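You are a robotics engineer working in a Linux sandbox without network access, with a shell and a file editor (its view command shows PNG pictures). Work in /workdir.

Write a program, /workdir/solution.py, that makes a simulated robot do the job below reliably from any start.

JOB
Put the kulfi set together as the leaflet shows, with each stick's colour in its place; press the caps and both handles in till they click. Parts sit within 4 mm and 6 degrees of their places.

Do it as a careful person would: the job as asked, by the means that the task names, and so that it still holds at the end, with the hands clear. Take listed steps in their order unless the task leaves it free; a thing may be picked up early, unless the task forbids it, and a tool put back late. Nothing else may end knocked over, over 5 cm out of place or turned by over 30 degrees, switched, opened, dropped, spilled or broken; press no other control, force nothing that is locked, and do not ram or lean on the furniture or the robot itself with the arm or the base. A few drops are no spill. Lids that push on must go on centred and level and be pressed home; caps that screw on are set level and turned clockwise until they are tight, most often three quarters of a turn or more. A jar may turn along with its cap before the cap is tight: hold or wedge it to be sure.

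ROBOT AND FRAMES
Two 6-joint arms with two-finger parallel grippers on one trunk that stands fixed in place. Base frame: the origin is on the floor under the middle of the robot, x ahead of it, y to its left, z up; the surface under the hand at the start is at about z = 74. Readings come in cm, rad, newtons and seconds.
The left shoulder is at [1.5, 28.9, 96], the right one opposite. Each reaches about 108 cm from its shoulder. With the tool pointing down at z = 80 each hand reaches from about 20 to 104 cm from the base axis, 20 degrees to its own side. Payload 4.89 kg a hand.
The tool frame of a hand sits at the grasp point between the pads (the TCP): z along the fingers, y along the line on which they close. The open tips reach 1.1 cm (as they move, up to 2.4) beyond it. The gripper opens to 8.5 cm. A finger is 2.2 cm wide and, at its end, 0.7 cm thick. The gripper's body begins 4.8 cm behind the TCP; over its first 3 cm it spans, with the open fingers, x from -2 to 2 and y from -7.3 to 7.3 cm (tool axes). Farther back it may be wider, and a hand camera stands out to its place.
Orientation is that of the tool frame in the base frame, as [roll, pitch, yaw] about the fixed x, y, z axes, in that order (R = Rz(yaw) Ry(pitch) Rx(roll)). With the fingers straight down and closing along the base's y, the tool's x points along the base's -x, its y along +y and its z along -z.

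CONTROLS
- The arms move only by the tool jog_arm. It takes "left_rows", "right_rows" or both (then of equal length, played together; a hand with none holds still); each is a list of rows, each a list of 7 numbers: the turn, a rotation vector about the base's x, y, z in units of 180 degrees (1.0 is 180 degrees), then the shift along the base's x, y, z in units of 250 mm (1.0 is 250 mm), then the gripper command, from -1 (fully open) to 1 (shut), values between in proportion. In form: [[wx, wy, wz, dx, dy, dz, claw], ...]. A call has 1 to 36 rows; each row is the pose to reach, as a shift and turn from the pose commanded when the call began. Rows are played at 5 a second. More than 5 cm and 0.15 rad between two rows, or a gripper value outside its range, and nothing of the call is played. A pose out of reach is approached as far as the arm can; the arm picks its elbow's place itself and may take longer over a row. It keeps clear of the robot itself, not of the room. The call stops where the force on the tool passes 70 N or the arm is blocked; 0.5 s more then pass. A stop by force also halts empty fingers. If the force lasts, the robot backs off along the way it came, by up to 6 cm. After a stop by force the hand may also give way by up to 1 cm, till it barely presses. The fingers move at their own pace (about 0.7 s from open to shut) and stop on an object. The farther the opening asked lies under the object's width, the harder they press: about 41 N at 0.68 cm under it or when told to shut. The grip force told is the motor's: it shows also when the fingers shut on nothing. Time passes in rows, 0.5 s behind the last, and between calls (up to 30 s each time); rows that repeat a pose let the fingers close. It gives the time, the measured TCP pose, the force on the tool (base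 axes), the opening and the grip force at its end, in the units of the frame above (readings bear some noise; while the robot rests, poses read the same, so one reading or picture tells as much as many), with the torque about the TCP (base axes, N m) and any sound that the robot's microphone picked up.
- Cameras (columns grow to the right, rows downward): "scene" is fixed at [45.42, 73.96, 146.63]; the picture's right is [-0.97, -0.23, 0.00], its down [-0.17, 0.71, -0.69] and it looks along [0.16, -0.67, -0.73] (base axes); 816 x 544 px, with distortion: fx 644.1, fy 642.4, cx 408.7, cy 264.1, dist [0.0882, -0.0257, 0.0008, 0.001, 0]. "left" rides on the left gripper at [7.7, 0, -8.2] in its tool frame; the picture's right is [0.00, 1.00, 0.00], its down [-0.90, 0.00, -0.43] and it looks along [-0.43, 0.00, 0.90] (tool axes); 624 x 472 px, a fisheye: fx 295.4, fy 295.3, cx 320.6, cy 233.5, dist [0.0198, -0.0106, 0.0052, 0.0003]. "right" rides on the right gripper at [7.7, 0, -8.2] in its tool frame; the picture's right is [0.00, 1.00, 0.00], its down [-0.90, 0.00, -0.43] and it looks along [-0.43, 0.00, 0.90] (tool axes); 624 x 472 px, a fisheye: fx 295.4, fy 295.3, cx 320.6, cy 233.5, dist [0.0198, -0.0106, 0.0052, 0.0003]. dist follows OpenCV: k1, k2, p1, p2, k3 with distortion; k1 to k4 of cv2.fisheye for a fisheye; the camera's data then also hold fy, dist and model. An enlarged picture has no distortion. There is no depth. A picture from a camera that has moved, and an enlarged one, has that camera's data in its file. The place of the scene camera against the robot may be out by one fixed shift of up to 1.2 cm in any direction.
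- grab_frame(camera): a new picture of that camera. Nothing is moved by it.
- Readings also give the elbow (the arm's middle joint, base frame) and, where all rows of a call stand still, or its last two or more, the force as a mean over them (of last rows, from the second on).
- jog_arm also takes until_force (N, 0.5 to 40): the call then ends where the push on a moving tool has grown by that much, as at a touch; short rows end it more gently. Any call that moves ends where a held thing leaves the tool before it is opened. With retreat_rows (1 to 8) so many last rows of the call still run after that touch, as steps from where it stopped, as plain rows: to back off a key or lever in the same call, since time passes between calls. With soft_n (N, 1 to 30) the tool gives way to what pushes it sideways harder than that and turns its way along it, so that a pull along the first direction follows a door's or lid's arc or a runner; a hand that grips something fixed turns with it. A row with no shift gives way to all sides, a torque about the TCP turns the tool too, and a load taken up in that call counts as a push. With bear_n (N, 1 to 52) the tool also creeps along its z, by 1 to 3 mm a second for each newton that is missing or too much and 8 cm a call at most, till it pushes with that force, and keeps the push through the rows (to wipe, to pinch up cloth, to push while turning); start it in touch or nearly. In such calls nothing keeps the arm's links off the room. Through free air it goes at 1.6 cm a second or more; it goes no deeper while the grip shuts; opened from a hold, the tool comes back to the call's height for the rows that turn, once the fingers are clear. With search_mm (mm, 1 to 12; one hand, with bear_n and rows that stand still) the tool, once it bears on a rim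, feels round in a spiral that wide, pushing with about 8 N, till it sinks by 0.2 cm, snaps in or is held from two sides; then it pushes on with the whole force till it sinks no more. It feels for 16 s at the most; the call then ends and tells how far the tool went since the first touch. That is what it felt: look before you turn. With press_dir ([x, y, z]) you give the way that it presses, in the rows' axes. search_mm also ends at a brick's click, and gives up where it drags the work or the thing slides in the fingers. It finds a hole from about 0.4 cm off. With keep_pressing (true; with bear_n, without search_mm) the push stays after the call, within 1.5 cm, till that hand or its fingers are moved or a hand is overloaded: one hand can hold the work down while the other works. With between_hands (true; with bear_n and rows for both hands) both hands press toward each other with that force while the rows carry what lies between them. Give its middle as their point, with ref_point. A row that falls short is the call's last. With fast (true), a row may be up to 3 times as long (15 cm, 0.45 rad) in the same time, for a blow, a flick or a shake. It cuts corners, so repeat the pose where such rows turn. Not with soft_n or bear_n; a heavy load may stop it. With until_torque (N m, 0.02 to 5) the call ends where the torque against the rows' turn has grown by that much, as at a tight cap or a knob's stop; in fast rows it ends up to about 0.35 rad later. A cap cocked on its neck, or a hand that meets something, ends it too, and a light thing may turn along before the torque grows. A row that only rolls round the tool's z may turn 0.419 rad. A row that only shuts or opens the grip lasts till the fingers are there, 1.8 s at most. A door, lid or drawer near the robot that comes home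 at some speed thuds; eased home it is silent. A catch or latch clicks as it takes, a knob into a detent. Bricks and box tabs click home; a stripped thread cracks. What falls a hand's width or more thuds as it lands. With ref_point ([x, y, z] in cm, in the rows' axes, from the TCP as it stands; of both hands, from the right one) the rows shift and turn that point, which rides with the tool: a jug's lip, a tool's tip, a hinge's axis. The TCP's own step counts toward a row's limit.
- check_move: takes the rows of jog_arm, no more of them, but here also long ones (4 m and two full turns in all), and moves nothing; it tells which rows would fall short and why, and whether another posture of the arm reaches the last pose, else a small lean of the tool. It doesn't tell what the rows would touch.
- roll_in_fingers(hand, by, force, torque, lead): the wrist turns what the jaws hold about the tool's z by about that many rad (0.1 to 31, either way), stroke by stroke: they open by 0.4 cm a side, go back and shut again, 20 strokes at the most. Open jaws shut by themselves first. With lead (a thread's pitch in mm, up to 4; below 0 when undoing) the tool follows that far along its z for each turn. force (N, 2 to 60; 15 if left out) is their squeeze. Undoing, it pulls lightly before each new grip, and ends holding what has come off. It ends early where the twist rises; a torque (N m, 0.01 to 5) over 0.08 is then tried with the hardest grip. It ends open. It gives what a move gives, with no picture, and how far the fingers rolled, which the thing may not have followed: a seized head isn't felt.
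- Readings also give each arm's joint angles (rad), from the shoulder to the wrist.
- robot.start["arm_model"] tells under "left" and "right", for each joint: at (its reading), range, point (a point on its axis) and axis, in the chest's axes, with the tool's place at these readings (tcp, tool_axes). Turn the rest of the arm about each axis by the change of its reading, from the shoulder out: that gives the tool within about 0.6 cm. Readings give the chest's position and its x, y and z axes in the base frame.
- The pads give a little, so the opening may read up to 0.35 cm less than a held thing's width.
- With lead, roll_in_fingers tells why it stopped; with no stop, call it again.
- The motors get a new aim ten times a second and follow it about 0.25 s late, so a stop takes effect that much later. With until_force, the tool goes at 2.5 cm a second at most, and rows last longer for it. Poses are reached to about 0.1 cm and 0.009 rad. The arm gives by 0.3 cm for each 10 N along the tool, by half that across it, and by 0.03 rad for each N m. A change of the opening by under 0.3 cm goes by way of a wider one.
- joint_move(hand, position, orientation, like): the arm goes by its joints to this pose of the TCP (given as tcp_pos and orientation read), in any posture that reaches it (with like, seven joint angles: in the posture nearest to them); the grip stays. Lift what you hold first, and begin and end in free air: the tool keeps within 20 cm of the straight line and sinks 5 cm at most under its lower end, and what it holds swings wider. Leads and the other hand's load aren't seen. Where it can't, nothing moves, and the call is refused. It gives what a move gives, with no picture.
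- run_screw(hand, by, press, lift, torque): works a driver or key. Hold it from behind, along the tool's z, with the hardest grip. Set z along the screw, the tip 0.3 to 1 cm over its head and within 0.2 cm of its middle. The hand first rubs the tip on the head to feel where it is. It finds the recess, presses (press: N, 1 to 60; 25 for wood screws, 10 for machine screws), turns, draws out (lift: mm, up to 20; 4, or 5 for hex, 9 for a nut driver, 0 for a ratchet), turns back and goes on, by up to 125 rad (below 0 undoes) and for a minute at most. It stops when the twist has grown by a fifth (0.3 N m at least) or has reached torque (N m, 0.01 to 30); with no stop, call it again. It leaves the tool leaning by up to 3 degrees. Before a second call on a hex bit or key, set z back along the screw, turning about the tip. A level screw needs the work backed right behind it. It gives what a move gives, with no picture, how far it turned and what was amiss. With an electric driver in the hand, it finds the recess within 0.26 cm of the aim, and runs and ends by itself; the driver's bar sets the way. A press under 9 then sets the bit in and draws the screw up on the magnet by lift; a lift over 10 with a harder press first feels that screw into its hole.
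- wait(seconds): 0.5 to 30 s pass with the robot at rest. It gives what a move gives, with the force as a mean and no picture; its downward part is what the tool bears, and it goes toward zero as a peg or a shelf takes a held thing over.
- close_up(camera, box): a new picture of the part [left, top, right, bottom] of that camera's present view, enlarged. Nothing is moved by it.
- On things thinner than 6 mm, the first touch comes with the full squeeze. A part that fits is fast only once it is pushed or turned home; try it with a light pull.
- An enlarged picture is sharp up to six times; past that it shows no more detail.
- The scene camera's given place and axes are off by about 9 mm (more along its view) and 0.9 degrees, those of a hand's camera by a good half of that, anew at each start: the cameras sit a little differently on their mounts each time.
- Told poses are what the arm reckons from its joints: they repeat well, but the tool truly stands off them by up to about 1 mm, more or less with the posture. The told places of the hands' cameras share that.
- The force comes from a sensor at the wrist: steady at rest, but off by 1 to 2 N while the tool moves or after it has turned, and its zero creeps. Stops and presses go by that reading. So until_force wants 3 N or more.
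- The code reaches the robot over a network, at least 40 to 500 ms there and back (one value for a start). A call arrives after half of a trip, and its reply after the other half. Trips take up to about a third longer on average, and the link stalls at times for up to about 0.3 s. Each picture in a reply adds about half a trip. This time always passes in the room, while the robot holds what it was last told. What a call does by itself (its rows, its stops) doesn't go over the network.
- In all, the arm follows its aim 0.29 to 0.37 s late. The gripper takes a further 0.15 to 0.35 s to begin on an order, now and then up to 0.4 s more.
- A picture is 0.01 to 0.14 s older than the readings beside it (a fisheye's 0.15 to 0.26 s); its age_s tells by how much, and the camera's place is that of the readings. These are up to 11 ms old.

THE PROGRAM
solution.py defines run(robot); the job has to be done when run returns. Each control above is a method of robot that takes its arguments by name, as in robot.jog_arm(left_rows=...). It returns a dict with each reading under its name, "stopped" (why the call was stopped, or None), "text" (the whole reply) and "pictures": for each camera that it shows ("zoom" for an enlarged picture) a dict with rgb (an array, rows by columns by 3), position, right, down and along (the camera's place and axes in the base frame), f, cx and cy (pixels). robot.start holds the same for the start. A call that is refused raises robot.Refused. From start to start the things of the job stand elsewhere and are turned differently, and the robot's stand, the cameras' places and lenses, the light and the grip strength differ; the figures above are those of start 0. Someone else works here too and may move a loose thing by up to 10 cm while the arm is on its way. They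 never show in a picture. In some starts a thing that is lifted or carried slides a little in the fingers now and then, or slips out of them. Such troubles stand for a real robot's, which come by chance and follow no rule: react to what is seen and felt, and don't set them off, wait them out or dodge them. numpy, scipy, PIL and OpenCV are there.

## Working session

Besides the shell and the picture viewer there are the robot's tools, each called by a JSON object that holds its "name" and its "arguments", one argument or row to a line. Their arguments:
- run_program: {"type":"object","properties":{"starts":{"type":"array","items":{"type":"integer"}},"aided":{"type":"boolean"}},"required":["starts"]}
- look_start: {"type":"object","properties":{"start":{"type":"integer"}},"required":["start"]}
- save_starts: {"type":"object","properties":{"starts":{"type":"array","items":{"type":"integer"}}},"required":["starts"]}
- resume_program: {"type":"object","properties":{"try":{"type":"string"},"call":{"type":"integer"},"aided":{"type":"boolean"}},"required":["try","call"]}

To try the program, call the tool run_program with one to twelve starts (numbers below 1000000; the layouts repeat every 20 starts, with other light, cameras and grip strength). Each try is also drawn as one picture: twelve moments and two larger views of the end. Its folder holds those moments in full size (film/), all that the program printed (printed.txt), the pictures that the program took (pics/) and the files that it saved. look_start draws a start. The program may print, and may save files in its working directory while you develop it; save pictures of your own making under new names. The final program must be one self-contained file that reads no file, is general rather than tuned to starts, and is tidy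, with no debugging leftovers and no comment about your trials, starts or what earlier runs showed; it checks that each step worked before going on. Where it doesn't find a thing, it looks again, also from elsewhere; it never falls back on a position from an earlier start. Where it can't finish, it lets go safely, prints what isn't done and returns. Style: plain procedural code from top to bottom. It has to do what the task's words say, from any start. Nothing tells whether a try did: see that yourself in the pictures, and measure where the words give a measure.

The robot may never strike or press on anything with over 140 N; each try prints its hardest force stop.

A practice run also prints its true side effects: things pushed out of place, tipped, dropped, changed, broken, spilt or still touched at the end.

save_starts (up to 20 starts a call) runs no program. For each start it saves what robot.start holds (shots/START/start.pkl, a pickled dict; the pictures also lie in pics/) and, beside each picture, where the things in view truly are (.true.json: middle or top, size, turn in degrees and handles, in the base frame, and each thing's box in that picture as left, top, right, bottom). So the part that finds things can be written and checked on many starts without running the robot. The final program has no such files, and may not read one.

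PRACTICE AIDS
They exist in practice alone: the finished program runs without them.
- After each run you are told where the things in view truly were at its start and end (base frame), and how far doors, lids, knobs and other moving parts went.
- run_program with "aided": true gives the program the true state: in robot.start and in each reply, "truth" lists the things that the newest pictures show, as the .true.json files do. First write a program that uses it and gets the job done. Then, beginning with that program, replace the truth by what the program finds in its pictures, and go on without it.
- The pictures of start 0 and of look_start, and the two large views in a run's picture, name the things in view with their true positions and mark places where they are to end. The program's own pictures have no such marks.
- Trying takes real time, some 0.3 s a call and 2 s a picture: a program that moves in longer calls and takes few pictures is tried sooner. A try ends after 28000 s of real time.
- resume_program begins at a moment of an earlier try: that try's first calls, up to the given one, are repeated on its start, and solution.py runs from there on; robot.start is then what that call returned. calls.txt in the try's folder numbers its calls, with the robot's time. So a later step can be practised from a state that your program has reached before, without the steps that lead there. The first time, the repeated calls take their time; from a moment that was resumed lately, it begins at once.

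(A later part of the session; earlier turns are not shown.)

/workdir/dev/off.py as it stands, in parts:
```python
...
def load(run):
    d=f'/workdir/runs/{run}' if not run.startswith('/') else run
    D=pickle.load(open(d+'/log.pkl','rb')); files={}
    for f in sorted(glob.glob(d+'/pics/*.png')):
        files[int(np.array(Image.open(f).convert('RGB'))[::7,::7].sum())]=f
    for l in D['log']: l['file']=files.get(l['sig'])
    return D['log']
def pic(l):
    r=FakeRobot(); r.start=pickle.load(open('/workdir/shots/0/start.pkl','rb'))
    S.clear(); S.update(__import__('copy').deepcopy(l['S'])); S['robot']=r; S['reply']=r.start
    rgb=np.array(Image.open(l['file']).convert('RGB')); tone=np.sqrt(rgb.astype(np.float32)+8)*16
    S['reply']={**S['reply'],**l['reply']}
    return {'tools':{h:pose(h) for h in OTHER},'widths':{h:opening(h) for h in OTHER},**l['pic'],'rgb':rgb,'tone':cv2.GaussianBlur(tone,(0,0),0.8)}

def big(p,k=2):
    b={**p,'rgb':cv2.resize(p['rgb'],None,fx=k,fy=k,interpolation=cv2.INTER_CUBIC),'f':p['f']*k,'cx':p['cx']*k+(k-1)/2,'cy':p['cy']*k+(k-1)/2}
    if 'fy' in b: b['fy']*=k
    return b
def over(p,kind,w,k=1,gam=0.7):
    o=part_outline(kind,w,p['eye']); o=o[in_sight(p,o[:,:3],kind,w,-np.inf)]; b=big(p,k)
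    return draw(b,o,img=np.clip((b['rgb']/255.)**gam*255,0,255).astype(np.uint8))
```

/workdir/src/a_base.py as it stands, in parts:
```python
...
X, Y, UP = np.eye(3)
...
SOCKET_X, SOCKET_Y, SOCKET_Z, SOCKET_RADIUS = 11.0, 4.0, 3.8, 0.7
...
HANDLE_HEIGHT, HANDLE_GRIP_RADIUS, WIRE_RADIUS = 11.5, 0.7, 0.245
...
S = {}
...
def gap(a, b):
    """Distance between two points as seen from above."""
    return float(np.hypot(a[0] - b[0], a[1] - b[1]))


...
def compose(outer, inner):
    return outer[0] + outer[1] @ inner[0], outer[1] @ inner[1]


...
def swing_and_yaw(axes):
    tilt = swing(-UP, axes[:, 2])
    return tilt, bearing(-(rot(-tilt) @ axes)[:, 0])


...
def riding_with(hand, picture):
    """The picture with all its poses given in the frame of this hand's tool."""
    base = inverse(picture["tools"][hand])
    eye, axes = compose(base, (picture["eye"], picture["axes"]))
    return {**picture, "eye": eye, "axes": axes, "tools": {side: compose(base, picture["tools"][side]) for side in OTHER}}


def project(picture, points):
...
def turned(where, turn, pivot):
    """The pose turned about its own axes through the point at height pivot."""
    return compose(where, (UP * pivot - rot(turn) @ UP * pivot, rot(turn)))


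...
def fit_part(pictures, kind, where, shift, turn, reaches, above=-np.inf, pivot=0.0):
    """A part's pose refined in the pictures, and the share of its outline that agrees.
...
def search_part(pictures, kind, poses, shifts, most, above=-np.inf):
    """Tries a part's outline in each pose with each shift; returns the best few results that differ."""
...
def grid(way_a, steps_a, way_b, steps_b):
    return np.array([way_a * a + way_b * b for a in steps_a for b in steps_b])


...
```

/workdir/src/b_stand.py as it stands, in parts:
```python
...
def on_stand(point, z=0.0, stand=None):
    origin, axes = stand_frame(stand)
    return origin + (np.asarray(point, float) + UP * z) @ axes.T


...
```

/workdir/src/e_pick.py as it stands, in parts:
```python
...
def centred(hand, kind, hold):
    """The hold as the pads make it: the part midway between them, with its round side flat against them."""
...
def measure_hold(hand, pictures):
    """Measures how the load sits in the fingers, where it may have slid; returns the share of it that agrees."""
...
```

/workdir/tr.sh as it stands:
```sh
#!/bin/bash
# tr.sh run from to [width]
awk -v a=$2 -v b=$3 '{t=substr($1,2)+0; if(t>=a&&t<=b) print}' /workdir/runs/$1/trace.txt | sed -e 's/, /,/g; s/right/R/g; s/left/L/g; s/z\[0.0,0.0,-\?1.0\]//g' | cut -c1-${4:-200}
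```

View /workdir/v/a.jpg

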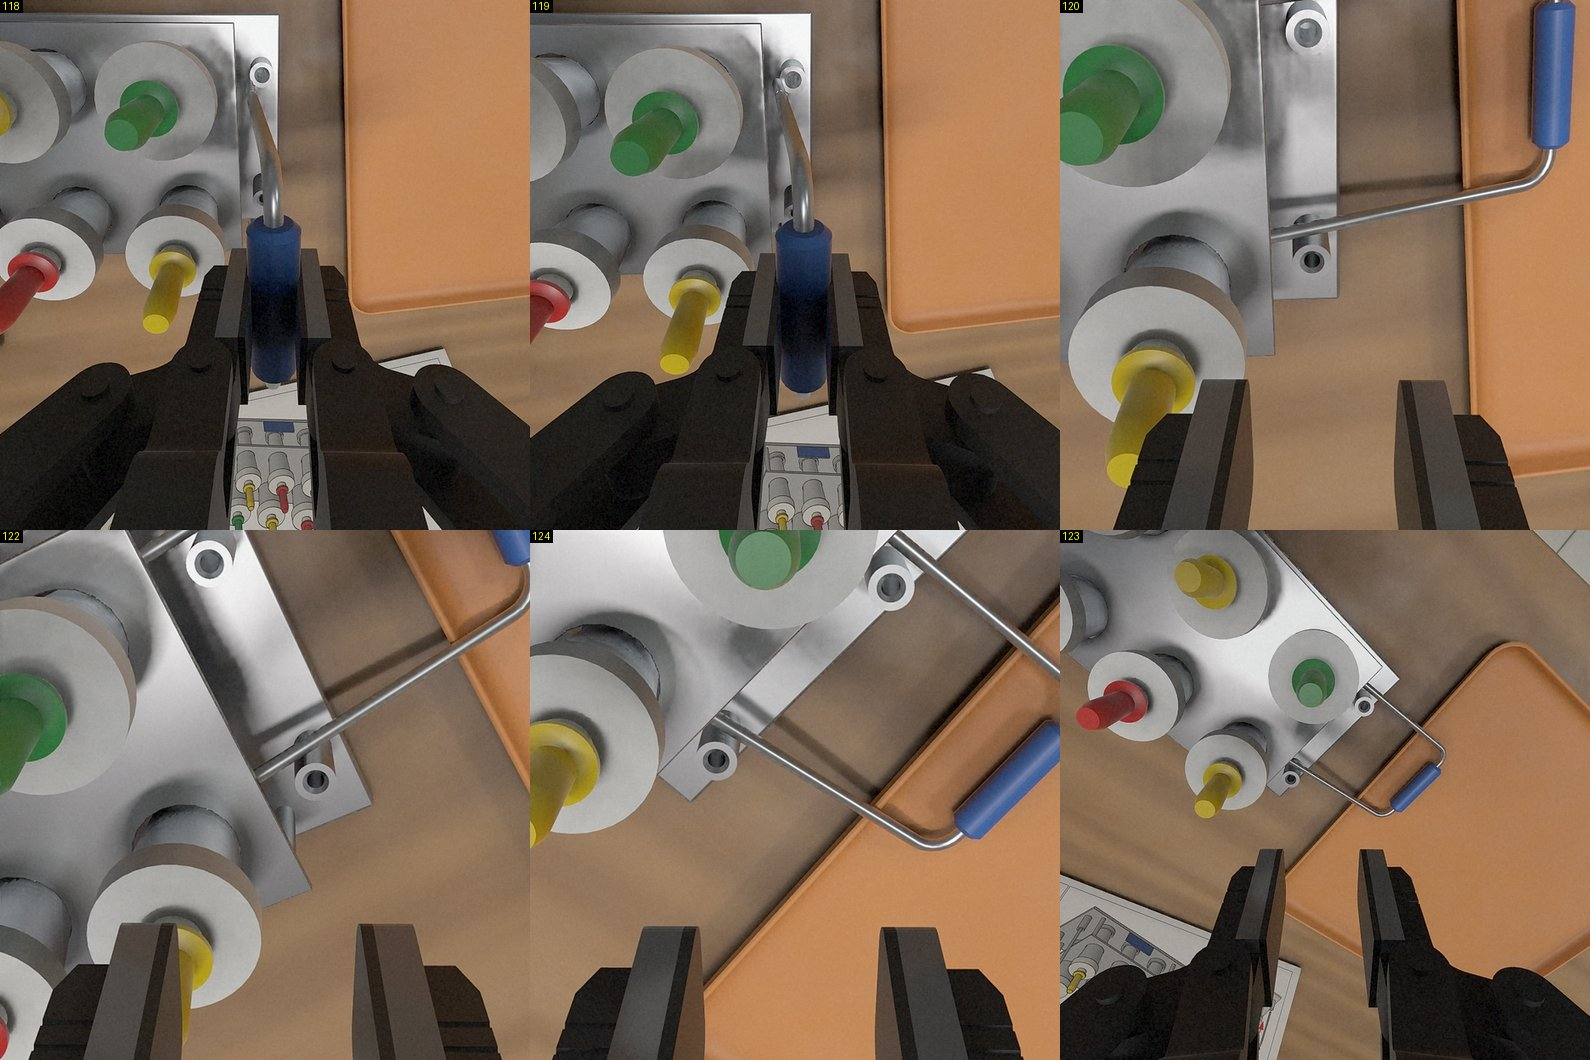

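```bash
cd /workdir && sed -n 50,60p runs/012_start0/calls.txt | cut -c1-260; cat > dev/x1.py <<'EOF'
import numpy as np
def run(robot):
    st={'r':robot.start}
    def show(tag,r):
        st['r']=r
        print(tag, r['right_tcp_pos'], 'F',r['right_ft_force'],'T',r['right_torque'],'o',r['right_opening'],r['right_grasp_force'], r.get('heard') or '', 'STOP' if r['stopped'] else '')
        return str(r.get('heard'))
    cl=lambda w: 1-2*w/8.5
    W=[0.27]
    def jog(tag,d=(0,0,0),n=2,w=None,ramp=1,**k):
        if w is not None: W[0]=w
        rows=[[0,0,0,*(np.array(d)*min(1,(i+1)/ramp)/25).tolist(),cl(W[0])] for i in range(n)]
        return show(tag,robot.jog_arm(right_rows=rows,**k))
    show('start',robot.start)
    show('wait',robot.wait(seconds=1.0))
    jog('open',w=2.3)
    show('wait',robot.wait(seconds=1.0))
    for rep,w in enumerate((1.0,0.27,1.0)):
        jog('regrip',w=w)
        for f in (3,5,7,9,12,15):
            if 'snap' in jog('bear%d'%f,n=8,bear_n=f,press_dir=[0,0,-1]): break
        show('wait',robot.wait(seconds=0.5))
        h=jog('open',w=2.3)
        if 'pop' in h: continue
        h=jog('regrip',w=w)
        d=[(0,0,0.05),(0,0.04,0),(0.04,0,0)][rep]; n=0
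        while 'pop' not in h and n<14:
            h=jog('step',d=d,n=3); n+=1
        jog('back',d=-np.array(d)*n,n=3)
        jog('open',w=2.3)
EOF
cp dev/x1.py solution.py
```

```text
50 101.5 s close_up
51 104.0 s jog_arm
52 104.5 s close_up
53 106.2 s jog_arm
54 109.2 s jog_arm
55 110.9 s jog_arm
56 113.6 s jog_arm
57 115.3 s jog_arm
58 117.5 s jog_arm
59 117.9 s close_up
60 122.7 s jog_arm
```

{"name": "resume_program", "arguments": {
  "try": "012_start0",
  "call": 56
}}

```text
start 0: the program ran to its end; ended at 211 s after 48 calls; force stops 0; side effects: none; picture: runs/014_start0/film.png
truly, at the start (base frame, cm): kulfi stand middle [59.1, 2.9, 76.8], turned -88.0 degrees; kulfi mould middle [51.2, 42.9, 79.0], turned -87.0 degrees; kulfi stick middle [54.6, -21.1, 79.7], turned -90.0 degrees; kulfi mould middle [51.8, 33.9, 79.0], turned -87.0 degrees; kulfi stick middle [48.1, -15.4, 79.7], turned -90.0 degrees; kulfi mould middle [52.3, 24.9, 79.0], turned -87.0 degrees; kulfi stick middle [48.2, -26.5, 79.7], turned -90.0 degrees; kulfi mould middle [61.2, 43.5, 79.0], turned -87.0 degrees; kulfi stick middle [54.7, -15.4, 79.7], turned -90.0 degrees; kulfi mould middle [61.8, 34.5, 79.0], turned -87.0 degrees; kulfi stick middle [48.2, -21.0, 79.7], turned -90.0 degrees; kulfi mould middle [62.3, 25.5, 79.0], turned -87.0 degrees; kulfi stick middle [54.6, -26.6, 79.7], turned -90.0 degrees; mould cap middle [82.1, -35.1, 75.0], turned -26.0 degrees; mould cap middle [63.1, -27.0, 75.4], turned -90.0 degrees; mould cap middle [62.7, -38.6, 75.4], turned 14.0 degrees
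truly, at the end (base frame, cm): kulfi stand middle [59.1, 2.9, 76.8], turned -88.0 degrees; kulfi mould middle [51.2, 42.9, 79.0], turned -87.0 degrees; kulfi stick middle [54.6, -21.1, 79.7], turned -90.0 degrees; kulfi mould middle [51.8, 33.9, 79.0], turned -87.0 degrees; kulfi stick middle [48.1, -15.4, 79.7], turned -90.0 degrees; kulfi mould middle [52.3, 24.9, 79.0], turned -87.0 degrees; kulfi stick middle [48.2, -26.5, 79.7], turned -90.0 degrees; kulfi mould middle [61.2, 43.5, 79.0], turned -87.0 degrees; kulfi stick middle [54.6, -15.4, 79.7], turned -90.0 degrees; kulfi mould middle [61.8, 34.5, 79.0], turned -87.0 degrees; kulfi stick middle [48.2, -21.0, 79.7], turned -90.0 degrees; kulfi mould middle [62.3, 25.5, 79.0], turned -87.0 degrees; kulfi stick middle [54.6, -26.6, 79.7], turned -90.0 degrees; mould cap middle [82.1, -35.1, 75.0], turned -26.0 degrees; mould cap middle [63.1, -27.0, 75.4], turned -90.0 degrees; mould cap middle [62.7, -38.6, 75.4], turned 14.0 degrees
0.2, 0.2] T [-0.02, 0.01, -0.01] o 2.3 0.0  
regrip [58.6, 13.8, 87.2] F [-0.2, 0.4, 0.2] T [-0.05, -0.03, -0.01] o 1.37 39.3 pop 
back [58.6, 13.8, 87.2] F [-0.3, 0.1, 0.1] T [-0.01, -0.04, -0.02] o 1.37 39.6  
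open [58.6, 13.8, 87.21] F [-0.3, 0.4, 0.1] T [-0.05, -0.06, -0.02] o 2.3 0.0  
regrip [58.61, 13.82, 87.24] F [-0.3, 0.4, 0.4] T [-0.01, -0.06, -0.02] o 1.37 13.4 snap 
bear3 [58.61, 13.82, 87.24] F [-0.6, 0.2, 3.0] T [-0.04, -0.06, -0.02] o 1.37 13.4  
bear5 [58.61, 13.82, 87.24] F [-0.8, -0.3, 4.8] T [-0.03, -0.01, -0.02] o 1.37 13.1  
bear7 [58.61, 13.82, 87.24] F [-1.6, -0.9, 8.6] T [-0.04, -0.01, -0.02] o 1.37 13.5  
bear9 [58.61, 13.82, 87.23] F [-1.8, -1.1, 10.1] T [-0.04, -0.03, -0.02] o 1.37 13.2  
bear12 [58.65, 13.86, 86.95] F [-1.3, -1.3, 10.5] T [-0.03, 0.01, -0.01] o 1.37 13.1  
bear15 [58.64, 13.88, 86.28] F [0.4, -0.4, 10.5] T [0.0, -0.04, -0.02] o 1.37 12.0  
wait [58.64, 13.88, 86.27] F [0.5, -0.1, 10.3] T [-0.03, -0.03, -0.02] o 1.37 12.1  
open [58.64, 13.87, 86.27] F [-0.3, 0.4, 0.1] T [-0.07, -0.05, -0.01] o 2.38 0.0  
regrip [58.64, 13.88, 86.27] F [-0.4, 0.8, 0.4] T [-0.1, -0.07, -0.02] o 1.37 12.2  
step [58.65, 13.88, 86.23] F [-2.6, 0.9, 9.1] T [-0.05, -0.02, -0.09] o 1.37 13.7  
step [58.65, 13.88, 86.23] F [-2.6, 0.9, 9.1] T [-0.06, -0.02, -0.1] o 1.37 13.2  
step [58.66, 13.88, 86.23] F [-5.7, -0.3, 9.6] T [-0.03, -0.04, -0.11] o 1.37 13.1  
step [58.66, 13.88, 86.23] F [-5.5, -0.3, 10.1] T [0.0, -0.01, -0.12] o 1.37 13.6  
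step [58.67, 13.86, 86.22] F [-5.8, -0.2, 10.0] T [-0.04, -0.05, -0.12] o 1.37 13.7  
step [58.73, 13.88, 86.17] F [-7.3, -1.0, 9.0] T [-0.04, -0.08, -0.12] o 1.37 12.5  
step [58.74, 13.88, 86.17] F [-7.1, -0.9, 9.1] T [-0.06, -0.05, -0.12] o 1.37 12.8  
step [58.74, 13.88, 86.17] F [-7.3, -0.9, 8.8] T [-0.03, -0.08, -0.13] o 1.37 13.2  
step [58.81, 13.88, 86.12] F [-8.0, -1.2, 8.3] T [-0.03, -0.05, -0.12] o 1.37 13.0  
step [58.81, 13.88, 86.12] F [-8.0, -1.2, 8.3] T [-0.01, -0.07, -0.13] o 1.37 13.4  
step [58.83, 13.88, 86.1] F [-8.2, -1.0, 8.2] T [-0.04, -0.07, -0.13] o 1.37 13.4  
step [58.88, 13.88, 86.04] F [-8.5, -0.7, 6.5] T [-0.1, -0.11, -0.12] o 1.37 13.5  
step [58.89, 13.88, 86.04] F [-8.1, -0.5, 6.4] T [-0.09, -0.08, -0.13] o 1.37 14.3  
step [58.93, 13.88, 86.02] F [-8.4, -0.4, 6.0] T [-0.09, -0.04, -0.14] o 1.37 13.5  
back [58.81, 13.83, 85.97] F [3.9, 1.6, 4.1] T [-0.07, 0.01, -0.07] o 1.37 13.9  
open [58.86, 13.85, 85.99] F [-0.2, 0.6, 0.1] T [-0.09, -0.02, -0.01] o 2.3 0.0
```

```bash
cd /workdir && head -24 runs/014_start0/printed.txt
```

```text
start [58.58, 13.81, 87.18] F [-0.8, 0.6, 0.8] T [-0.04, -0.09, -0.01] o 1.37 37.9 snap STOP
wait [58.58, 13.8, 87.18] F [-0.8, 3.0, 0.4] T [-0.03, -0.09, -0.02] o 1.37 37.4  
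open [58.62, 13.72, 87.19] F [-0.1, 0.3, 0.2] T [-0.04, -0.01, 0.0] o 2.3 0.0 pop 
wait [58.62, 13.72, 87.19] F [-0.1, 0.2, 0.5] T [-0.02, -0.01, 0.0] o 2.3 0.1  
regrip [58.62, 13.72, 87.19] F [0.1, 0.1, 0.4] T [-0.02, 0.02, -0.01] o 1.37 12.8  
bear3 [58.6, 13.75, 87.21] F [2.3, 4.1, 1.7] T [-0.02, -0.04, -0.02] o 1.37 13.0 snap 
wait [58.6, 13.75, 87.21] F [2.2, 4.3, 1.6] T [-0.02, -0.04, -0.02] o 1.37 13.3  
open [58.6, 13.77, 87.21] F [-0.4, 0.1, 0.1] T [0.0, -0.05, -0.01] o 2.27 0.1  
regrip [58.61, 13.77, 87.19] F [-0.3, 0.5, 0.2] T [-0.06, -0.03, -0.02] o 1.37 13.2 pop 
back [58.61, 13.77, 87.19] F [-0.2, 0.6, 0.4] T [-0.07, -0.01, -0.02] o 1.37 13.3  
open [58.6, 13.77, 87.2] F [-0.7, 0.5, 0.3] T [-0.06, -0.1, -0.01] o 2.27 0.0  
regrip [58.6, 13.8, 87.22] F [-0.4, 1.7, 0.9] T [0.01, -0.01, -0.02] o 1.37 36.1 snap 
bear3 [58.6, 13.8, 87.22] F [-0.8, 3.8, 2.5] T [-0.05, 0.0, -0.02] o 1.37 36.3  
bear5 [58.6, 13.8, 87.22] F [-1.0, 3.4, 4.0] T [-0.03, 0.05, -0.03] o 1.37 36.4  
bear7 [58.6, 13.8, 87.22] F [-1.1, 2.9, 6.1] T [0.0, 0.09, -0.03] o 1.37 35.8  
bear9 [58.6, 13.8, 87.22] F [-1.5, 2.9, 7.9] T [-0.06, 0.11, -0.01] o 1.37 36.0  
bear12 [58.6, 13.8, 87.22] F [-2.4, 2.2, 11.9] T [-0.06, 0.12, -0.03] o 1.37 36.4  
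bear15 [58.6, 13.8, 87.22] F [-3.0, 1.3, 13.8] T [0.02, 0.1, -0.03] o 1.37 36.0  
wait [58.6, 13.8, 87.22] F [-3.1, 1.6, 13.7] T [-0.03, 0.07, -0.03] o 1.37 36.4  
open [58.6, 13.8, 87.22] F [0.1, 0.2, 0.2] T [-0.02, 0.01, -0.01] o 2.3 0.0  
regrip [58.6, 13.8, 87.2] F [-0.2, 0.4, 0.2] T [-0.05, -0.03, -0.01] o 1.37 39.3 pop 
back [58.6, 13.8, 87.2] F [-0.3, 0.1, 0.1] T [-0.01, -0.04, -0.02] o 1.37 39.6  
open [58.6, 13.8, 87.21] F [-0.3, 0.4, 0.1] T [-0.05, -0.06, -0.02] o 2.3 0.0  
regrip [58.61, 13.82, 87.24] F [-0.3, 0.4, 0.4] T [-0.01, -0.06, -0.02] o 1.37 13.4 snap 
```

```bash
cd /workdir && cat > dev/x1.py <<'EOF'
import numpy as np
def run(robot):
    st={'r':robot.start,'n':1}
    def show(tag,r,q=False):
        st['r']=r; h=str(r.get('heard') or ''); st['n']+=h.count('snap')-h.count('pop')
        if not q or h: st['line']+=' | %s %s F%s %s'%(tag, np.round(np.array(r['right_tcp_pos'])-[58.6,13.8,87.2],2).tolist(), r['right_ft_force'],h.upper())
        return h
    cl=lambda w: 1-2*w/8.5
    W=[0.27]
    def jog(tag,d=(0,0,0),n=2,w=None,ramp=1,q=False,**k):
        if w is not None: W[0]=w
        rows=[[0,0,0,*(np.array(d)*min(1,(i+1)/ramp)/25).tolist(),cl(W[0])] for i in range(n)]
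        return show(tag,robot.jog_arm(right_rows=rows,**k),q)
    home=np.array([58.6,13.8,87.22]); st['line']=''
    jog('open',w=2.3)
    for mode in ('plain','push','push_light'):
      for dy in (0,0.1,-0.1,0.2,-0.2,0.05):
        st['line']='%s %.2f'%(mode,dy)
        jog('up',d=(0,0,1),q=True)
        jog('home',d=home+[0,0,0]-st['r']['right_tcp_pos'],n=3,q=True)
        jog('grip',w=0.27,q=True)
        jog('pull',d=(0,0,1.0),n=5,ramp=4,q=True)
        jog('side',d=(0,dy,0),q=True)
        jog('in',d=(0,0,-1.9),n=13,ramp=13,until_force=5)
        if st['n']<1 or mode!='plain': jog('bear',n=6,bear_n=8,press_dir=[0,0,-1])
        if mode=='push_light': jog('light',w=1.05)
        jog('open',w=2.3)
        print(st['line'].replace(', ',','),'=>',st['n'])
EOF
cp dev/x1.py solution.py
```

```text
(no output)
```

{"name": "resume_program", "arguments": {
  "try": "012_start0",
  "call": 56
}}

```text
start 0: the program ran to its end; ended at 397 s after 145 calls; force stops 0; side effects: none; picture: runs/015_start0/film.png
truly, at the start (base frame, cm): kulfi stand middle [59.1, 2.9, 76.8], turned -88.0 degrees; kulfi mould middle [51.2, 42.9, 79.0], turned -87.0 degrees; kulfi stick middle [54.6, -21.1, 79.7], turned -90.0 degrees; kulfi mould middle [51.8, 33.9, 79.0], turned -87.0 degrees; kulfi stick middle [48.1, -15.4, 79.7], turned -90.0 degrees; kulfi mould middle [52.3, 24.9, 79.0], turned -87.0 degrees; kulfi stick middle [48.2, -26.5, 79.7], turned -90.0 degrees; kulfi mould middle [61.2, 43.5, 79.0], turned -87.0 degrees; kulfi stick middle [54.7, -15.4, 79.7], turned -90.0 degrees; kulfi mould middle [61.8, 34.5, 79.0], turned -87.0 degrees; kulfi stick middle [48.2, -21.0, 79.7], turned -90.0 degrees; kulfi mould middle [62.3, 25.5,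 79.0], turned -87.0 degrees; kulfi stick middle [54.6, -26.6, 79.7], turned -90.0 degrees; mould cap middle [82.1, -35.1, 75.0], turned -26.0 degrees; mould cap middle [63.1, -27.0, 75.4], turned -90.0 degrees; mould cap middle [62.7, -38.6, 75.4], turned 14.0 degrees
truly, at the end (base frame, cm): kulfi stand middle [59.0, 2.9, 76.8], turned -88.0 degrees; kulfi mould middle [51.2, 42.9, 79.0], turned -87.0 degrees; kulfi stick middle [54.6, -21.1, 79.7], turned -90.0 degrees; kulfi mould middle [51.8, 33.9, 79.0], turned -87.0 degrees; kulfi stick middle [48.1, -15.4, 79.7], turned -90.0 degrees; kulfi mould middle [52.3, 24.9, 79.0], turned -87.0 degrees; kulfi stick middle [48.2, -26.5, 79.7], turned -90.0 degrees; kulfi mould middle [61.2, 43.5, 79.0], turned -87.0 degrees; kulfi stick middle [54.6, -15.4, 79.7], turned -90.0 degrees; kulfi mould middle [61.8, 34.5, 79.0], turned -87.0 degrees; kulfi stick middle [48.2, -21.0, 79.7], turned -90.0 degrees; kulfi mould middle [62.3, 25.5, 79.0], turned -87.0 degrees; kulfi stick middle [54.6, -26.6, 79.7], turned -90.0 degrees; mould cap middle [82.1, -35.1, 75.0], turned -26.0 degrees; mould cap middle [63.1, -27.0, 75.4], turned -90.0 degrees; mould cap middle [62.7, -38.6, 75.4], turned 14.0 degrees
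in [0.01,0.05,0.03] F[-0.2,0.1,0.6] SNAP | bear [0.01,0.05,0.03] F[-0.8,-1.1,6.1]  | open [0.01,0.05,0.03] F[0.3,-0.1,0.2]  => 1
push 0.10 | grip [0.02,0.06,0.01] F[0.2,-0.4,0.5] POP | in [0.03,0.04,0.04] F[-0.6,-0.7,-2.4] SNAP | bear [0.03,0.05,0.04] F[-2.5,-2.2,7.3]  | open [0.03,0.05,0.04] F[-0.5,0.0,0.3]  => 1
push -0.10 | pull [-0.01,0.04,1.0] F[-0.4,-0.2,-0.4] POP | in [-0.01,0.04,-0.05] F[0.6,0.2,1.2] SNAP | bear [-0.01,0.03,-0.05] F[-1.0,2.2,6.8]  | open [-0.01,0.04,-0.05] F[0.4,-0.2,0.8]  => 1
push 0.20 | grip [-0.01,0.0,0.0] F[-0.1,-0.1,0.9] POP | in [-0.02,0.15,0.04] F[0.1,-0.4,0.6]  | bear [0.0,0.08,0.04] F[-1.3,-4.8,8.7] SNAP | open [0.0,0.07,0.04] F[0.0,0.5,0.3]  => 1
push -0.20 | grip [0.0,-0.01,0.01] F[-0.3,0.5,0.7] POP | in [0.01,-0.14,0.04] F[-0.2,0.3,0.3]  | bear [0.02,-0.14,0.05] F[-1.8,1.4,8.3] SNAP | open [0.01,-0.11,0.05] F[-0.2,-0.1,0.7]  => 1
push 0.05 | grip [-0.01,0.02,-0.06] F[-0.5,0.3,0.6] POP | in [-0.02,0.04,-0.04] F[-0.6,-0.6,-1.5] SNAP | bear [-0.02,0.04,-0.04] F[-2.4,-2.0,7.5]  | open [-0.02,0.04,-0.04] F[-0.5,0.0,0.5]  => 1
push_light 0.00 | grip [0.0,0.05,-0.05] F[0.3,-0.2,0.2] POP | in [-0.02,0.04,-0.01] F[0.0,-0.6,0.8] SNAP | bear [-0.01,0.04,-0.01] F[-1.2,-1.8,8.7]  | light [-0.02,0.04,-0.01] F[0.3,-0.2,0.7]  | open [-0.01,0.04,-0.01] F[0.3,-0.3,0.7]  => 1
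push_light 0.10 | grip [-0.01,-0.04,-0.02] F[0.5,0.1,0.3] POP | in [0.0,0.04,-0.01] F[0.2,-0.1,0.7] SNAP | bear [0.0,0.05,-0.01] F[-1.3,-1.2,8.3]  | light [-0.01,0.04,-0.02] F[0.5,0.3,0.2]  | open [-0.01,0.04,-0.01] F[0.3,0.0,0.2]  => 1
push_light -0.10 | pull [0.01,0.03,0.98] F[0.3,0.1,-1.2] POP | in [-0.01,0.02,0.01] F[-0.9,3.4,1.3] SNAP | bear [-0.01,0.02,0.01] F[-1.8,2.3,7.2]  | light [-0.02,0.03,0.01] F[-0.4,0.2,1.1]  | open [-0.02,0.03,0.01] F[-0.6,0.0,1.2]  => 1
push_light 0.20 | grip [0.03,-0.06,0.01] F[-0.4,0.3,0.8] POP | in [-0.02,0.1,0.05] F[0.6,-0.5,1.1] SNAP | bear [-0.01,0.11,0.05] F[-0.9,-4.4,8.5]  | light [-0.01,0.08,0.05] F[1.0,-0.3,0.3]  | open [-0.01,0.08,0.04] F[0.4,0.6,0.1]  => 1
push_light -0.20 | grip [0.03,-0.02,0.02] F[0.2,0.7,0.0] POP | in [0.04,-0.12,0.05] F[-0.2,1.3,0.0] SNAP | bear [0.05,-0.13,0.05] F[-1.8,1.5,7.7]  | light [0.04,-0.1,0.05] F[-0.2,0.1,0.0]  | open [0.04,-0.1,0.05] F[0.0,-0.6,0.0]  => 1
push_light 0.05 | grip [-0.05,-0.01,-0.02] F[-0.4,-0.4,0.0] POP | in [-0.09,0.02,0.02] F[0.0,0.1,-1.4] SNAP | bear [-0.09,0.02,0.02] F[-1.5,-1.4,7.5]  | light [-0.09,0.02,0.02] F[0.3,0.3,0.5]  | open [-0.09,0.02,0.02] F[0.2,0.3,0.5]  => 1
```

```bash
cd /workdir && cat runs/015_start0/printed.txt | cut -c1-330
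```

```text
plain 0.00 | grip [0.04,0.03,0.01] F[0.2,1.0,1.5] SNAP | pull [0.0,0.04,0.97] F[-0.5,0.2,-0.6] POP | in [0.03,0.05,0.02] F[-0.4,-0.2,0.9] SNAP | open [0.03,0.05,0.02] F[-0.1,-0.3,0.6]  => 1
plain 0.10 | pull [0.01,-0.05,1.03] F[0.1,0.0,-0.8] POP | in [0.02,0.04,0.05] F[0.0,0.5,-1.7] SNAP | open [0.01,0.04,0.05] F[0.3,0.1,0.3]  => 1
plain -0.10 | pull [0.0,0.04,1.03] F[-0.3,-0.6,-0.7] POP | in [0.0,0.01,-0.01] F[-0.2,1.0,0.9] SNAP | open [0.03,-0.06,0.01] F[0.2,0.5,0.9]  => 1
plain 0.20 | grip [-0.02,0.03,0.03] F[-0.2,0.4,0.4] POP | in [0.02,0.14,0.02] F[-0.6,-0.2,0.5] SNAP | open [-0.02,0.24,0.02] F[0.1,0.2,-0.3]  => 1
plain -0.20 | pull [0.01,-0.07,0.99] F[-0.1,0.3,-1.2] POP | in [-0.01,-0.16,0.04] F[0.2,0.7,1.2] SNAP | open [0.02,-0.26,0.07] F[0.1,0.1,0.2]  => 1
plain 0.05 | grip [0.02,-0.03,-0.02] F[0.1,0.1,0.7] POP | in [0.01,0.04,0.02] F[-0.1,0.1,-2.3] SNAP | open [0.03,0.06,0.06] F[0.0,0.4,-0.1]  => 1
push 0.00 | grip [0.02,0.04,0.02] F[-0.2,-0.5,0.6] POP | in [0.01,0.05,0.03] F[-0.2,0.1,0.6] SNAP | bear [0.01,0.05,0.03] F[-0.8,-1.1,6.1]  | open [0.01,0.05,0.03] F[0.3,-0.1,0.2]  => 1
push 0.10 | grip [0.02,0.06,0.01] F[0.2,-0.4,0.5] POP | in [0.03,0.04,0.04] F[-0.6,-0.7,-2.4] SNAP | bear [0.03,0.05,0.04] F[-2.5,-2.2,7.3]  | open [0.03,0.05,0.04] F[-0.5,0.0,0.3]  => 1
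push -0.10 | pull [-0.01,0.04,1.0] F[-0.4,-0.2,-0.4] POP | in [-0.01,0.04,-0.05] F[0.6,0.2,1.2] SNAP | bear [-0.01,0.03,-0.05] F[-1.0,2.2,6.8]  | open [-0.01,0.04,-0.05] F[0.4,-0.2,0.8]  => 1
push 0.20 | grip [-0.01,0.0,0.0] F[-0.1,-0.1,0.9] POP | in [-0.02,0.15,0.04] F[0.1,-0.4,0.6]  | bear [0.0,0.08,0.04] F[-1.3,-4.8,8.7] SNAP | open [0.0,0.07,0.04] F[0.0,0.5,0.3]  => 1
push -0.20 | grip [0.0,-0.01,0.01] F[-0.3,0.5,0.7] POP | in [0.01,-0.14,0.04] F[-0.2,0.3,0.3]  | bear [0.02,-0.14,0.05] F[-1.8,1.4,8.3] SNAP | open [0.01,-0.11,0.05] F[-0.2,-0.1,0.7]  => 1
push 0.05 | grip [-0.01,0.02,-0.06] F[-0.5,0.3,0.6] POP | in [-0.02,0.04,-0.04] F[-0.6,-0.6,-1.5] SNAP | bear [-0.02,0.04,-0.04] F[-2.4,-2.0,7.5]  | open [-0.02,0.04,-0.04] F[-0.5,0.0,0.5]  => 1
push_light 0.00 | grip [0.0,0.05,-0.05] F[0.3,-0.2,0.2] POP | in [-0.02,0.04,-0.01] F[0.0,-0.6,0.8] SNAP | bear [-0.01,0.04,-0.01] F[-1.2,-1.8,8.7]  | light [-0.02,0.04,-0.01] F[0.3,-0.2,0.7]  | open [-0.01,0.04,-0.01] F[0.3,-0.3,0.7]  => 1
push_light 0.10 | grip [-0.01,-0.04,-0.02] F[0.5,0.1,0.3] POP | in [0.0,0.04,-0.01] F[0.2,-0.1,0.7] SNAP | bear [0.0,0.05,-0.01] F[-1.3,-1.2,8.3]  | light [-0.01,0.04,-0.02] F[0.5,0.3,0.2]  | open [-0.01,0.04,-0.01] F[0.3,0.0,0.2]  => 1
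push_light -0.10 | pull [0.01,0.03,0.98] F[0.3,0.1,-1.2] POP | in [-0.01,0.02,0.01] F[-0.9,3.4,1.3] SNAP | bear [-0.01,0.02,0.01] F[-1.8,2.3,7.2]  | light [-0.02,0.03,0.01] F[-0.4,0.2,1.1]  | open [-0.02,0.03,0.01] F[-0.6,0.0,1.2]  => 1
push_light 0.20 | grip [0.03,-0.06,0.01] F[-0.4,0.3,0.8] POP | in [-0.02,0.1,0.05] F[0.6,-0.5,1.1] SNAP | bear [-0.01,0.11,0.05] F[-0.9,-4.4,8.5]  | light [-0.01,0.08,0.05] F[1.0,-0.3,0.3]  | open [-0.01,0.08,0.04] F[0.4,0.6,0.1]  => 1
push_light -0.20 | grip [0.03,-0.02,0.02] F[0.2,0.7,0.0] POP | in [0.04,-0.12,0.05] F[-0.2,1.3,0.0] SNAP | bear [0.05,-0.13,0.05] F[-1.8,1.5,7.7]  | light [0.04,-0.1,0.05] F[-0.2,0.1,0.0]  | open [0.04,-0.1,0.05] F[0.0,-0.6,0.0]  => 1
push_light 0.05 | grip [-0.05,-0.01,-0.02] F[-0.4,-0.4,0.0] POP | in [-0.09,0.02,0.02] F[0.0,0.1,-1.4] SNAP | bear [-0.09,0.02,0.02] F[-1.5,-1.4,7.5]  | light [-0.09,0.02,0.02] F[0.3,0.3,0.5]  | open [-0.09,0.02,0.02] F[0.2,0.3,0.5]  => 1
```

```bash
cd /workdir && cat > /tmp/v1.py <<'EOF'
exec(open('/workdir/dev/off.py').read())
ims=[];lab=[]
for run,k,end in (('013_start11',119,1),('013_start14',109,0),('013_start6',119,1)):
    L=load(run); p=pic(L[k]); 
    hold=L[k+1]['S']['load']['right'] if L[k+1]['S']['load']['right'] else None
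    measure_hold('right',[p]); w=compose(p['tools']['right'],S['load']['right']['hold'])
    print(run,S['load']['right']['hold'][0], 'legs',[(w[0]+w[1][:,0]*s*4).round(2) for s in (1,-1)], 'sockets',[on_stand([SOCKET_X*(2*end-1),y,SOCKET_Z]).round(2) for y in (-4,4)])
    tip=min([w[0]+w[1][:,0]*s*4 for s in (1,-1)],key=lambda q:gap(q,p['eye']))
    b=big(p,3); u=project(b,tip)[0].astype(int)
    for im in (np.clip((b['rgb']/255.)**0.7*255,0,255).astype(np.uint8), over(p,'handle',w,3)):
        y0=max(0,u[1]-130); ims.append(im[y0:y0+900,u[0]-130:u[0]+130].copy()); lab.append(run[4:])
show(ims,6,1.0,lab)
EOF
python /tmp/v1.py; ./tr.sh 013_start14 756 780 260
```

```text
013_start11 [-0.165 -0.601 12.611] legs [array([63.35,  8.33, 78.99]), array([55.47,  9.7 , 78.96])] sockets [array([63.4 ,  8.42, 77.75]), array([55.52,  9.81, 77.75])]
013_start14 [ 1.763 -2.254 12.657] legs [array([81.23, 13.55, 78.79]), array([73.27, 14.42, 78.77])] sockets [array([73.43, 14.48, 77.59]), array([81.38, 13.61, 77.59])]
013_start6 [ 0.154 -0.742 12.33 ] legs [array([61.35, 12.74, 80.67]), array([60.74,  4.76, 80.61])] sockets [array([61.28, 12.74, 77.65]), array([60.68,  4.76, 77.65])]
[756 #398] track_stand (R <pic 107>) -> True [76.21,3.11,-1.68]
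[756 #399] measure_hold (R (<pic 108>)) -> 0.62 {handle ([1.77,-2.25,12.67] z[-0.146,0.199,-0.969]) 1.36}
[756 #399] find_seat (<pic 108> handle 0 [77.41,14.04,74.59]) -> ([77.24,14.0,74.59] 0.89) 
[758 #401] measure_hold (R (<pic 109>)) -> 0.58 {handle ([1.76,-2.25,12.66] z[-0.146,0.199,-0.969]) 1.36}
[758 #401] find_seat (<pic 109> handle 0 [77.24,14.0,74.59]) -> ([77.24,14.01,74.59] 0.80) 
[763 #403] JOG R [77.09,13.68,90.6] F [0.4,-0.2,0.9] o 1.32 []
[771 #404] JOG R [77.02,13.94,87.59] F [-0.5,-0.1,1.3] o 1.32 ['the R tool went since the first touch: [-0.11,0.28,-3.03]','stopped in row 3 (R hand): it sank and bears again,or is held from two sides; the commanded pose is now the measured one']
[773 #405] JOG R [77.02,13.82,87.55] F [-1.3,-1.4,2.3] o 1.32 []
[776 #406] JOG R [76.99,13.68,87.52] F [-2.3,-1.6,3.1] o 1.36 []
[776 #406] insert (R [77.24,14.01,74.59] -0.11 True) -> -0.04 
[779 #408] put_in (R 0) -> None 
[779 #409] shows_seated (<pic 110> handle 0) -> False 
```

View /workdir/v/a.jpg

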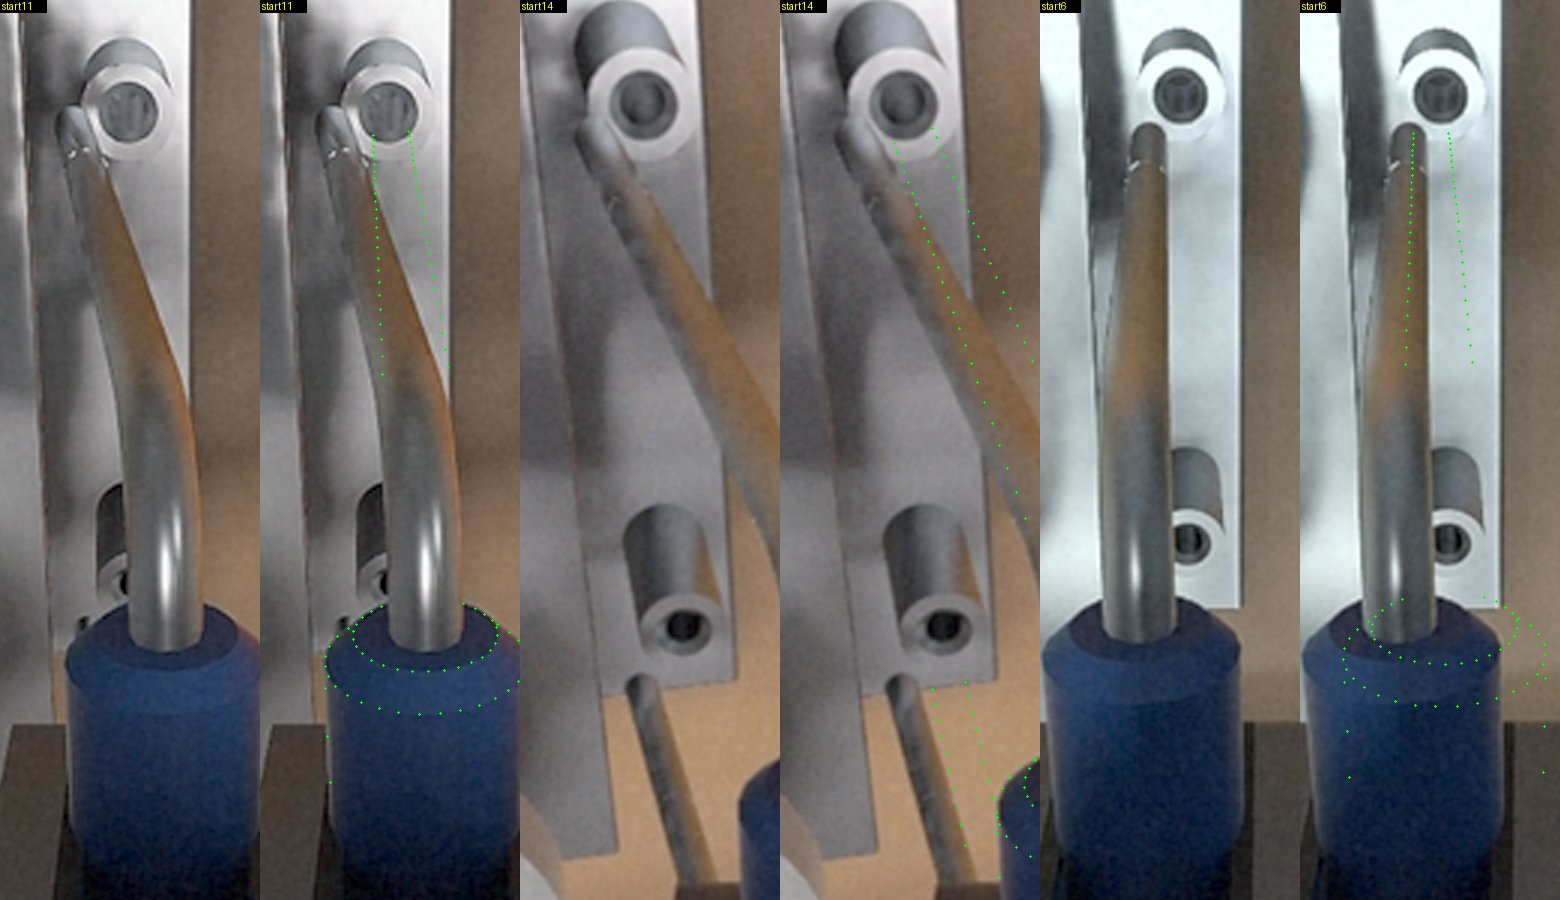

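```bash
cd /workdir && cat > dev/t19.py <<'EOF'
exec(open('/workdir/dev/off.py').read())
def rollscan(p,hold,own):
    q=riding_with('right',p)
    base=centred('right','handle',hold)
    r0=np.arctan2(base[1][1,2],-base[1][2,2])
    poses=[turned(base,X*a,HANDLE_HEIGHT) for a in np.arange(-0.2,0.201,0.008)]
    shifts=grid(Y,np.arange(-0.3,0.31,0.04),UP,np.arange(-0.4,0.41,0.2))
    out=[]
    for s in search_part([q],'handle',poses,shifts,4):
        w,share=fit_part([q],'handle',s,(0.03 if own else 0.2,0.15,0.3),(0.03,0.003,0),(0.2,0.15,0.1,0.06),pivot=HANDLE_HEIGHT)
        out.append((share,w))
    share,w=max(out,key=lambda o:o[0])
    return share,w,q
for run in sys.argv[1:]:
    L=load(run); print('==',run); line=''
    for k,l in enumerate(L):
        ld=l['S']['load']['right']
        if ld and ld['kind']=='handle' and ('view_load' in l['who'] or 'show_load' in l['who']):
            p=pic(l); own=p['hand']=='right'
            share,w,q=rollscan(p,ld['hold'],own)
            t=p['tools']['right']; tilt,yaw=swing_and_yaw(t[1])
            print(k,'t%.0f'%l['time'],p['hand'][0],'yaw %.2f'%yaw,'prior tip y %.2f'%ld['hold'][0][1],'-> tip',w[0].round(2),'bar y %.2f'%(w[0]+w[1][:,2]*11.5)[1],'share %.2f'%share)
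EOF
python dev/t19.py 013_start11 013_start14 013_start6 013_start3 2>&1 | cut -c1-150
```

```text
== 013_start11
108 t725 l yaw -0.80 prior tip y -0.06 -> tip [ 0.01 -0.72 12.24] bar y 0.06 share 0.94
109 t729 l yaw 0.80 prior tip y -0.06 -> tip [ 0.02 -0.91 12.19] bar y 0.01 share 0.92
111 t744 r yaw -0.16 prior tip y -0.82 -> tip [-0.09 -0.84 12.49] bar y -0.02 share 0.84
112 t746 r yaw -0.16 prior tip y -0.84 -> tip [-0.07 -0.83 12.57] bar y -0.02 share 0.85
115 t774 l yaw -0.80 prior tip y 0.02 -> tip [-0.03 -0.56 12.24] bar y -0.01 share 0.94
116 t777 l yaw 0.80 prior tip y 0.02 -> tip [ 0.05 -0.66 12.25] bar y -0.07 share 0.89
118 t792 r yaw -0.16 prior tip y -0.57 -> tip [-0.07 -1.36 12.36] bar y -0.03 share 0.88
119 t794 r yaw -0.17 prior tip y -0.60 -> tip [-0.16 -1.37 12.55] bar y -0.03 share 0.92
== 013_start14
105 t744 l yaw -0.80 prior tip y -1.74 -> tip [ 1.67 -2.39 11.94] bar y -0.12 share 0.89
106 t748 l yaw 0.80 prior tip y -1.74 -> tip [ 1.73 -2.23 11.96] bar y 0.05 share 0.92
108 t756 r yaw -0.12 prior tip y -2.28 -> tip [ 1.79 -2.95 12.45] bar y 0.03 share 0.95
109 t758 r yaw -0.12 prior tip y -2.25 -> tip [ 1.74 -2.94 12.49] bar y 0.03 share 0.94
116 t804 l yaw -0.81 prior tip y -1.67 -> tip [ 1.63 -2.36 11.9 ] bar y -0.13 share 0.91
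117 t808 l yaw 0.80 prior tip y -1.67 -> tip [ 1.69 -2.16 11.88] bar y 0.10 share 0.92
119 t817 r yaw -0.12 prior tip y -2.24 -> tip [ 1.75 -2.21 11.91] bar y 0.04 share 0.86
120 t819 r yaw -0.12 prior tip y -2.20 -> tip [ 1.73 -2.19 11.91] bar y 0.06 share 0.89
== 013_start6
104 t703 l yaw 0.80 prior tip y 3.35 -> tip [ 0.14  2.68 11.99] bar y -0.14 share 0.87
105 t707 l yaw -0.79 prior tip y 3.35 -> tip [ 0.12  2.69 12.01] bar y 0.15 share 0.88
107 t717 r yaw 1.49 prior tip y 2.69 -> tip [ 0.12  2.45 12.09] bar y -0.27 share 0.85
108 t719 r yaw 1.50 prior tip y 2.43 -> tip [ 0.13  2.46 12.09] bar y -0.28 share 0.87
111 t770 l yaw 0.80 prior tip y 0.02 -> tip [ 0.15 -0.73 12.35] bar y -0.17 share 0.91
112 t773 l yaw -0.80 prior tip y 0.02 -> tip [ 0.24 -0.66 12.27] bar y 0.21 share 0.93
114 t783 r yaw 1.49 prior tip y -0.67 -> tip [ 0.13 -1.03 12.38] bar y -0.33 share 0.82
115 t785 r yaw 1.50 prior tip y -0.61 -> tip [-1.42 -1.94 13.52] bar y -0.33 share 0.53
116 t801 l yaw 0.80 prior tip y -0.61 -> tip [-1.37  1.68 13.01] bar y 0.34 share 0.26
117 t805 l yaw -0.80 prior tip y -0.61 -> tip [-1.41 -3.03 12.94] bar y -0.36 share 0.30
119 t820 r yaw 1.49 prior tip y -0.74 -> tip [ 0.14 -1.06 12.37] bar y -0.31 share 0.84
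120 t823 r yaw 1.50 prior tip y -0.74 -> tip [ 0.14 -1.08 12.39] bar y -0.32 share 0.78
== 013_start3
115 t728 l yaw 0.80 prior tip y -0.02 -> tip [ 0.15 -0.79 12.46] bar y 0.04 share 0.85
116 t732 l yaw -0.80 prior tip y -0.02 -> tip [ 0.13 -0.84 12.5 ] bar y -0.05 share 0.90
118 t748 r yaw 1.57 prior tip y -0.79 -> tip [ 0.14 -1.06 12.53] bar y -0.20 share 0.77
119 t750 r yaw 1.57 prior tip y -1.02 -> tip [ 0.14 -1.05 12.63] bar y -0.20 share 0.79
132 t805 l yaw 0.80 prior tip y -0.08 -> tip [ 0.1  -0.94 12.33] bar y 0.01 share 0.90
133 t809 l yaw -0.80 prior tip y -0.08 -> tip [ 0.09 -0.94 12.4 ] bar y -0.05 share 0.91
135 t826 r yaw 1.57 prior tip y -0.91 -> tip [ 0.06 -1.13 12.51] bar y -0.16 share 0.82
136 t828 r yaw 1.57 prior tip y -1.10 -> tip [ 0.05 -1.17 12.48] bar y -0.19 share 0.82
```

```bash
cd /workdir && cat > /tmp/v1.py <<'EOF'
exec(open('/workdir/dev/off.py').read())
L=load('013_start15')
print(L[69]['S']['trays'],L[69]['S']['edge'], L[-1]['S']['trays'])
ks=[69,75,76,77,80,81]
ims=[np.clip((pic(L[k])['rgb']/255.)**0.7*255,0,255).astype(np.uint8) for k in ks]
for k in ks: print(k,L[k]['who'][:2],L[k]['reply']['right_tcp_pos'],L[k]['reply']['right_orientation'])
show(ims,3,0.85,[str(k) for k in ks])
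EOF
python /tmp/v1.py; sed -n 262,270p runs/013_start15/calls.txt; grep -E "JOG|REACH" runs/013_start15/trace.txt | cut -c1-200 | head -30
```

```text
{'right': array([ 64.588, -27.387,   0.003]), 'left': array([66.207, 36.678, -0.074])} -59.67203391777805 {'right': array([ 64.854, -27.799,   0.025]), 'left': array([66.207, 36.678, -0.074])}
69 ['close_view', 'look_again'] [46.0, -44.51, 91.32] [-3.142, 0.452, 3.076]
75 ['wide_view', 'view_from'] [63.84, -27.7, 104.02] [-3.138, 0.002, -3.141]
76 ['wide_view', 'view_from'] [56.17, -19.27, 103.99] [-3.138, 0.0, -3.141]
77 ['wide_view', 'view_from'] [56.12, -31.4, 103.99] [3.138, 0.002, -3.142]
80 ['close_view', 'look_again'] [76.61, 1.58, 91.33] [3.14, 0.15, -0.227]
81 ['wide_view', 'look_again'] [76.61, 1.58, 91.33] [3.14, 0.15, -0.227]
262 488.5 s jog_arm
263 488.6 s close_up
264 490.9 s jog_arm
265 494.0 s jog_arm
266 500.0 s jog_arm
267 501.5 s jog_arm
268 505.2 s jog_arm
269 505.3 s close_up
270 508.8 s jog_arm
[102 #58] JOG right [68.07, 9.81, 83.63] F [0.2, 0.6, 0.7] o 3.92 []
[150 #83] JOG right [68.27, 3.45, 83.59] F [0.2, 0.5, 0.3] o 4.03 []
[199 #108] JOG right [60.6, 9.71, 83.58] F [0.0, -0.1, 1.1] o 3.95 []
[248 #133] JOG right [68.65, -2.81, 83.54] F [-0.2, 0.2, 1.0] o 3.92 []
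[296 #158] JOG right [60.81, 3.24, 83.56] F [-0.2, -0.2, 0.5] o 4.03 []
[346 #183] JOG right [60.98, -3.19, 83.6] F [0.0, -0.3, 0.7] o 3.99 []
[374 #198] JOG right [68.21, 9.83, 85.69] F [-0.1, -0.2, 1.4] o 4.76 ['heard: snap']
[398 #212] JOG right [68.4, 3.37, 85.38] F [-0.6, -0.3, 0.1] o 4.79 []
[401 #213] JOG right [68.36, 3.35, 84.74] F [0.4, -0.1, 1.7] o 4.79 ['heard: snap']
[428 #228] JOG right [60.55, 9.45, 85.72] F [-0.2, 0.2, 0.3] o 4.72 ['heard: snap']
[452 #242] JOG right [68.0, -3.4, 85.95] F [-0.2, -0.3, 1.6] o 4.83 ['heard: snap']
[453 #243] JOG right [68.02, -3.38, 85.94] F [-0.2, 0.5, 1.4] o 4.83 []
[481 #258] JOG right [60.59, 3.06, 85.7] F [0.4, 1.0, 1.4] o 4.83 ['heard: snap']
```

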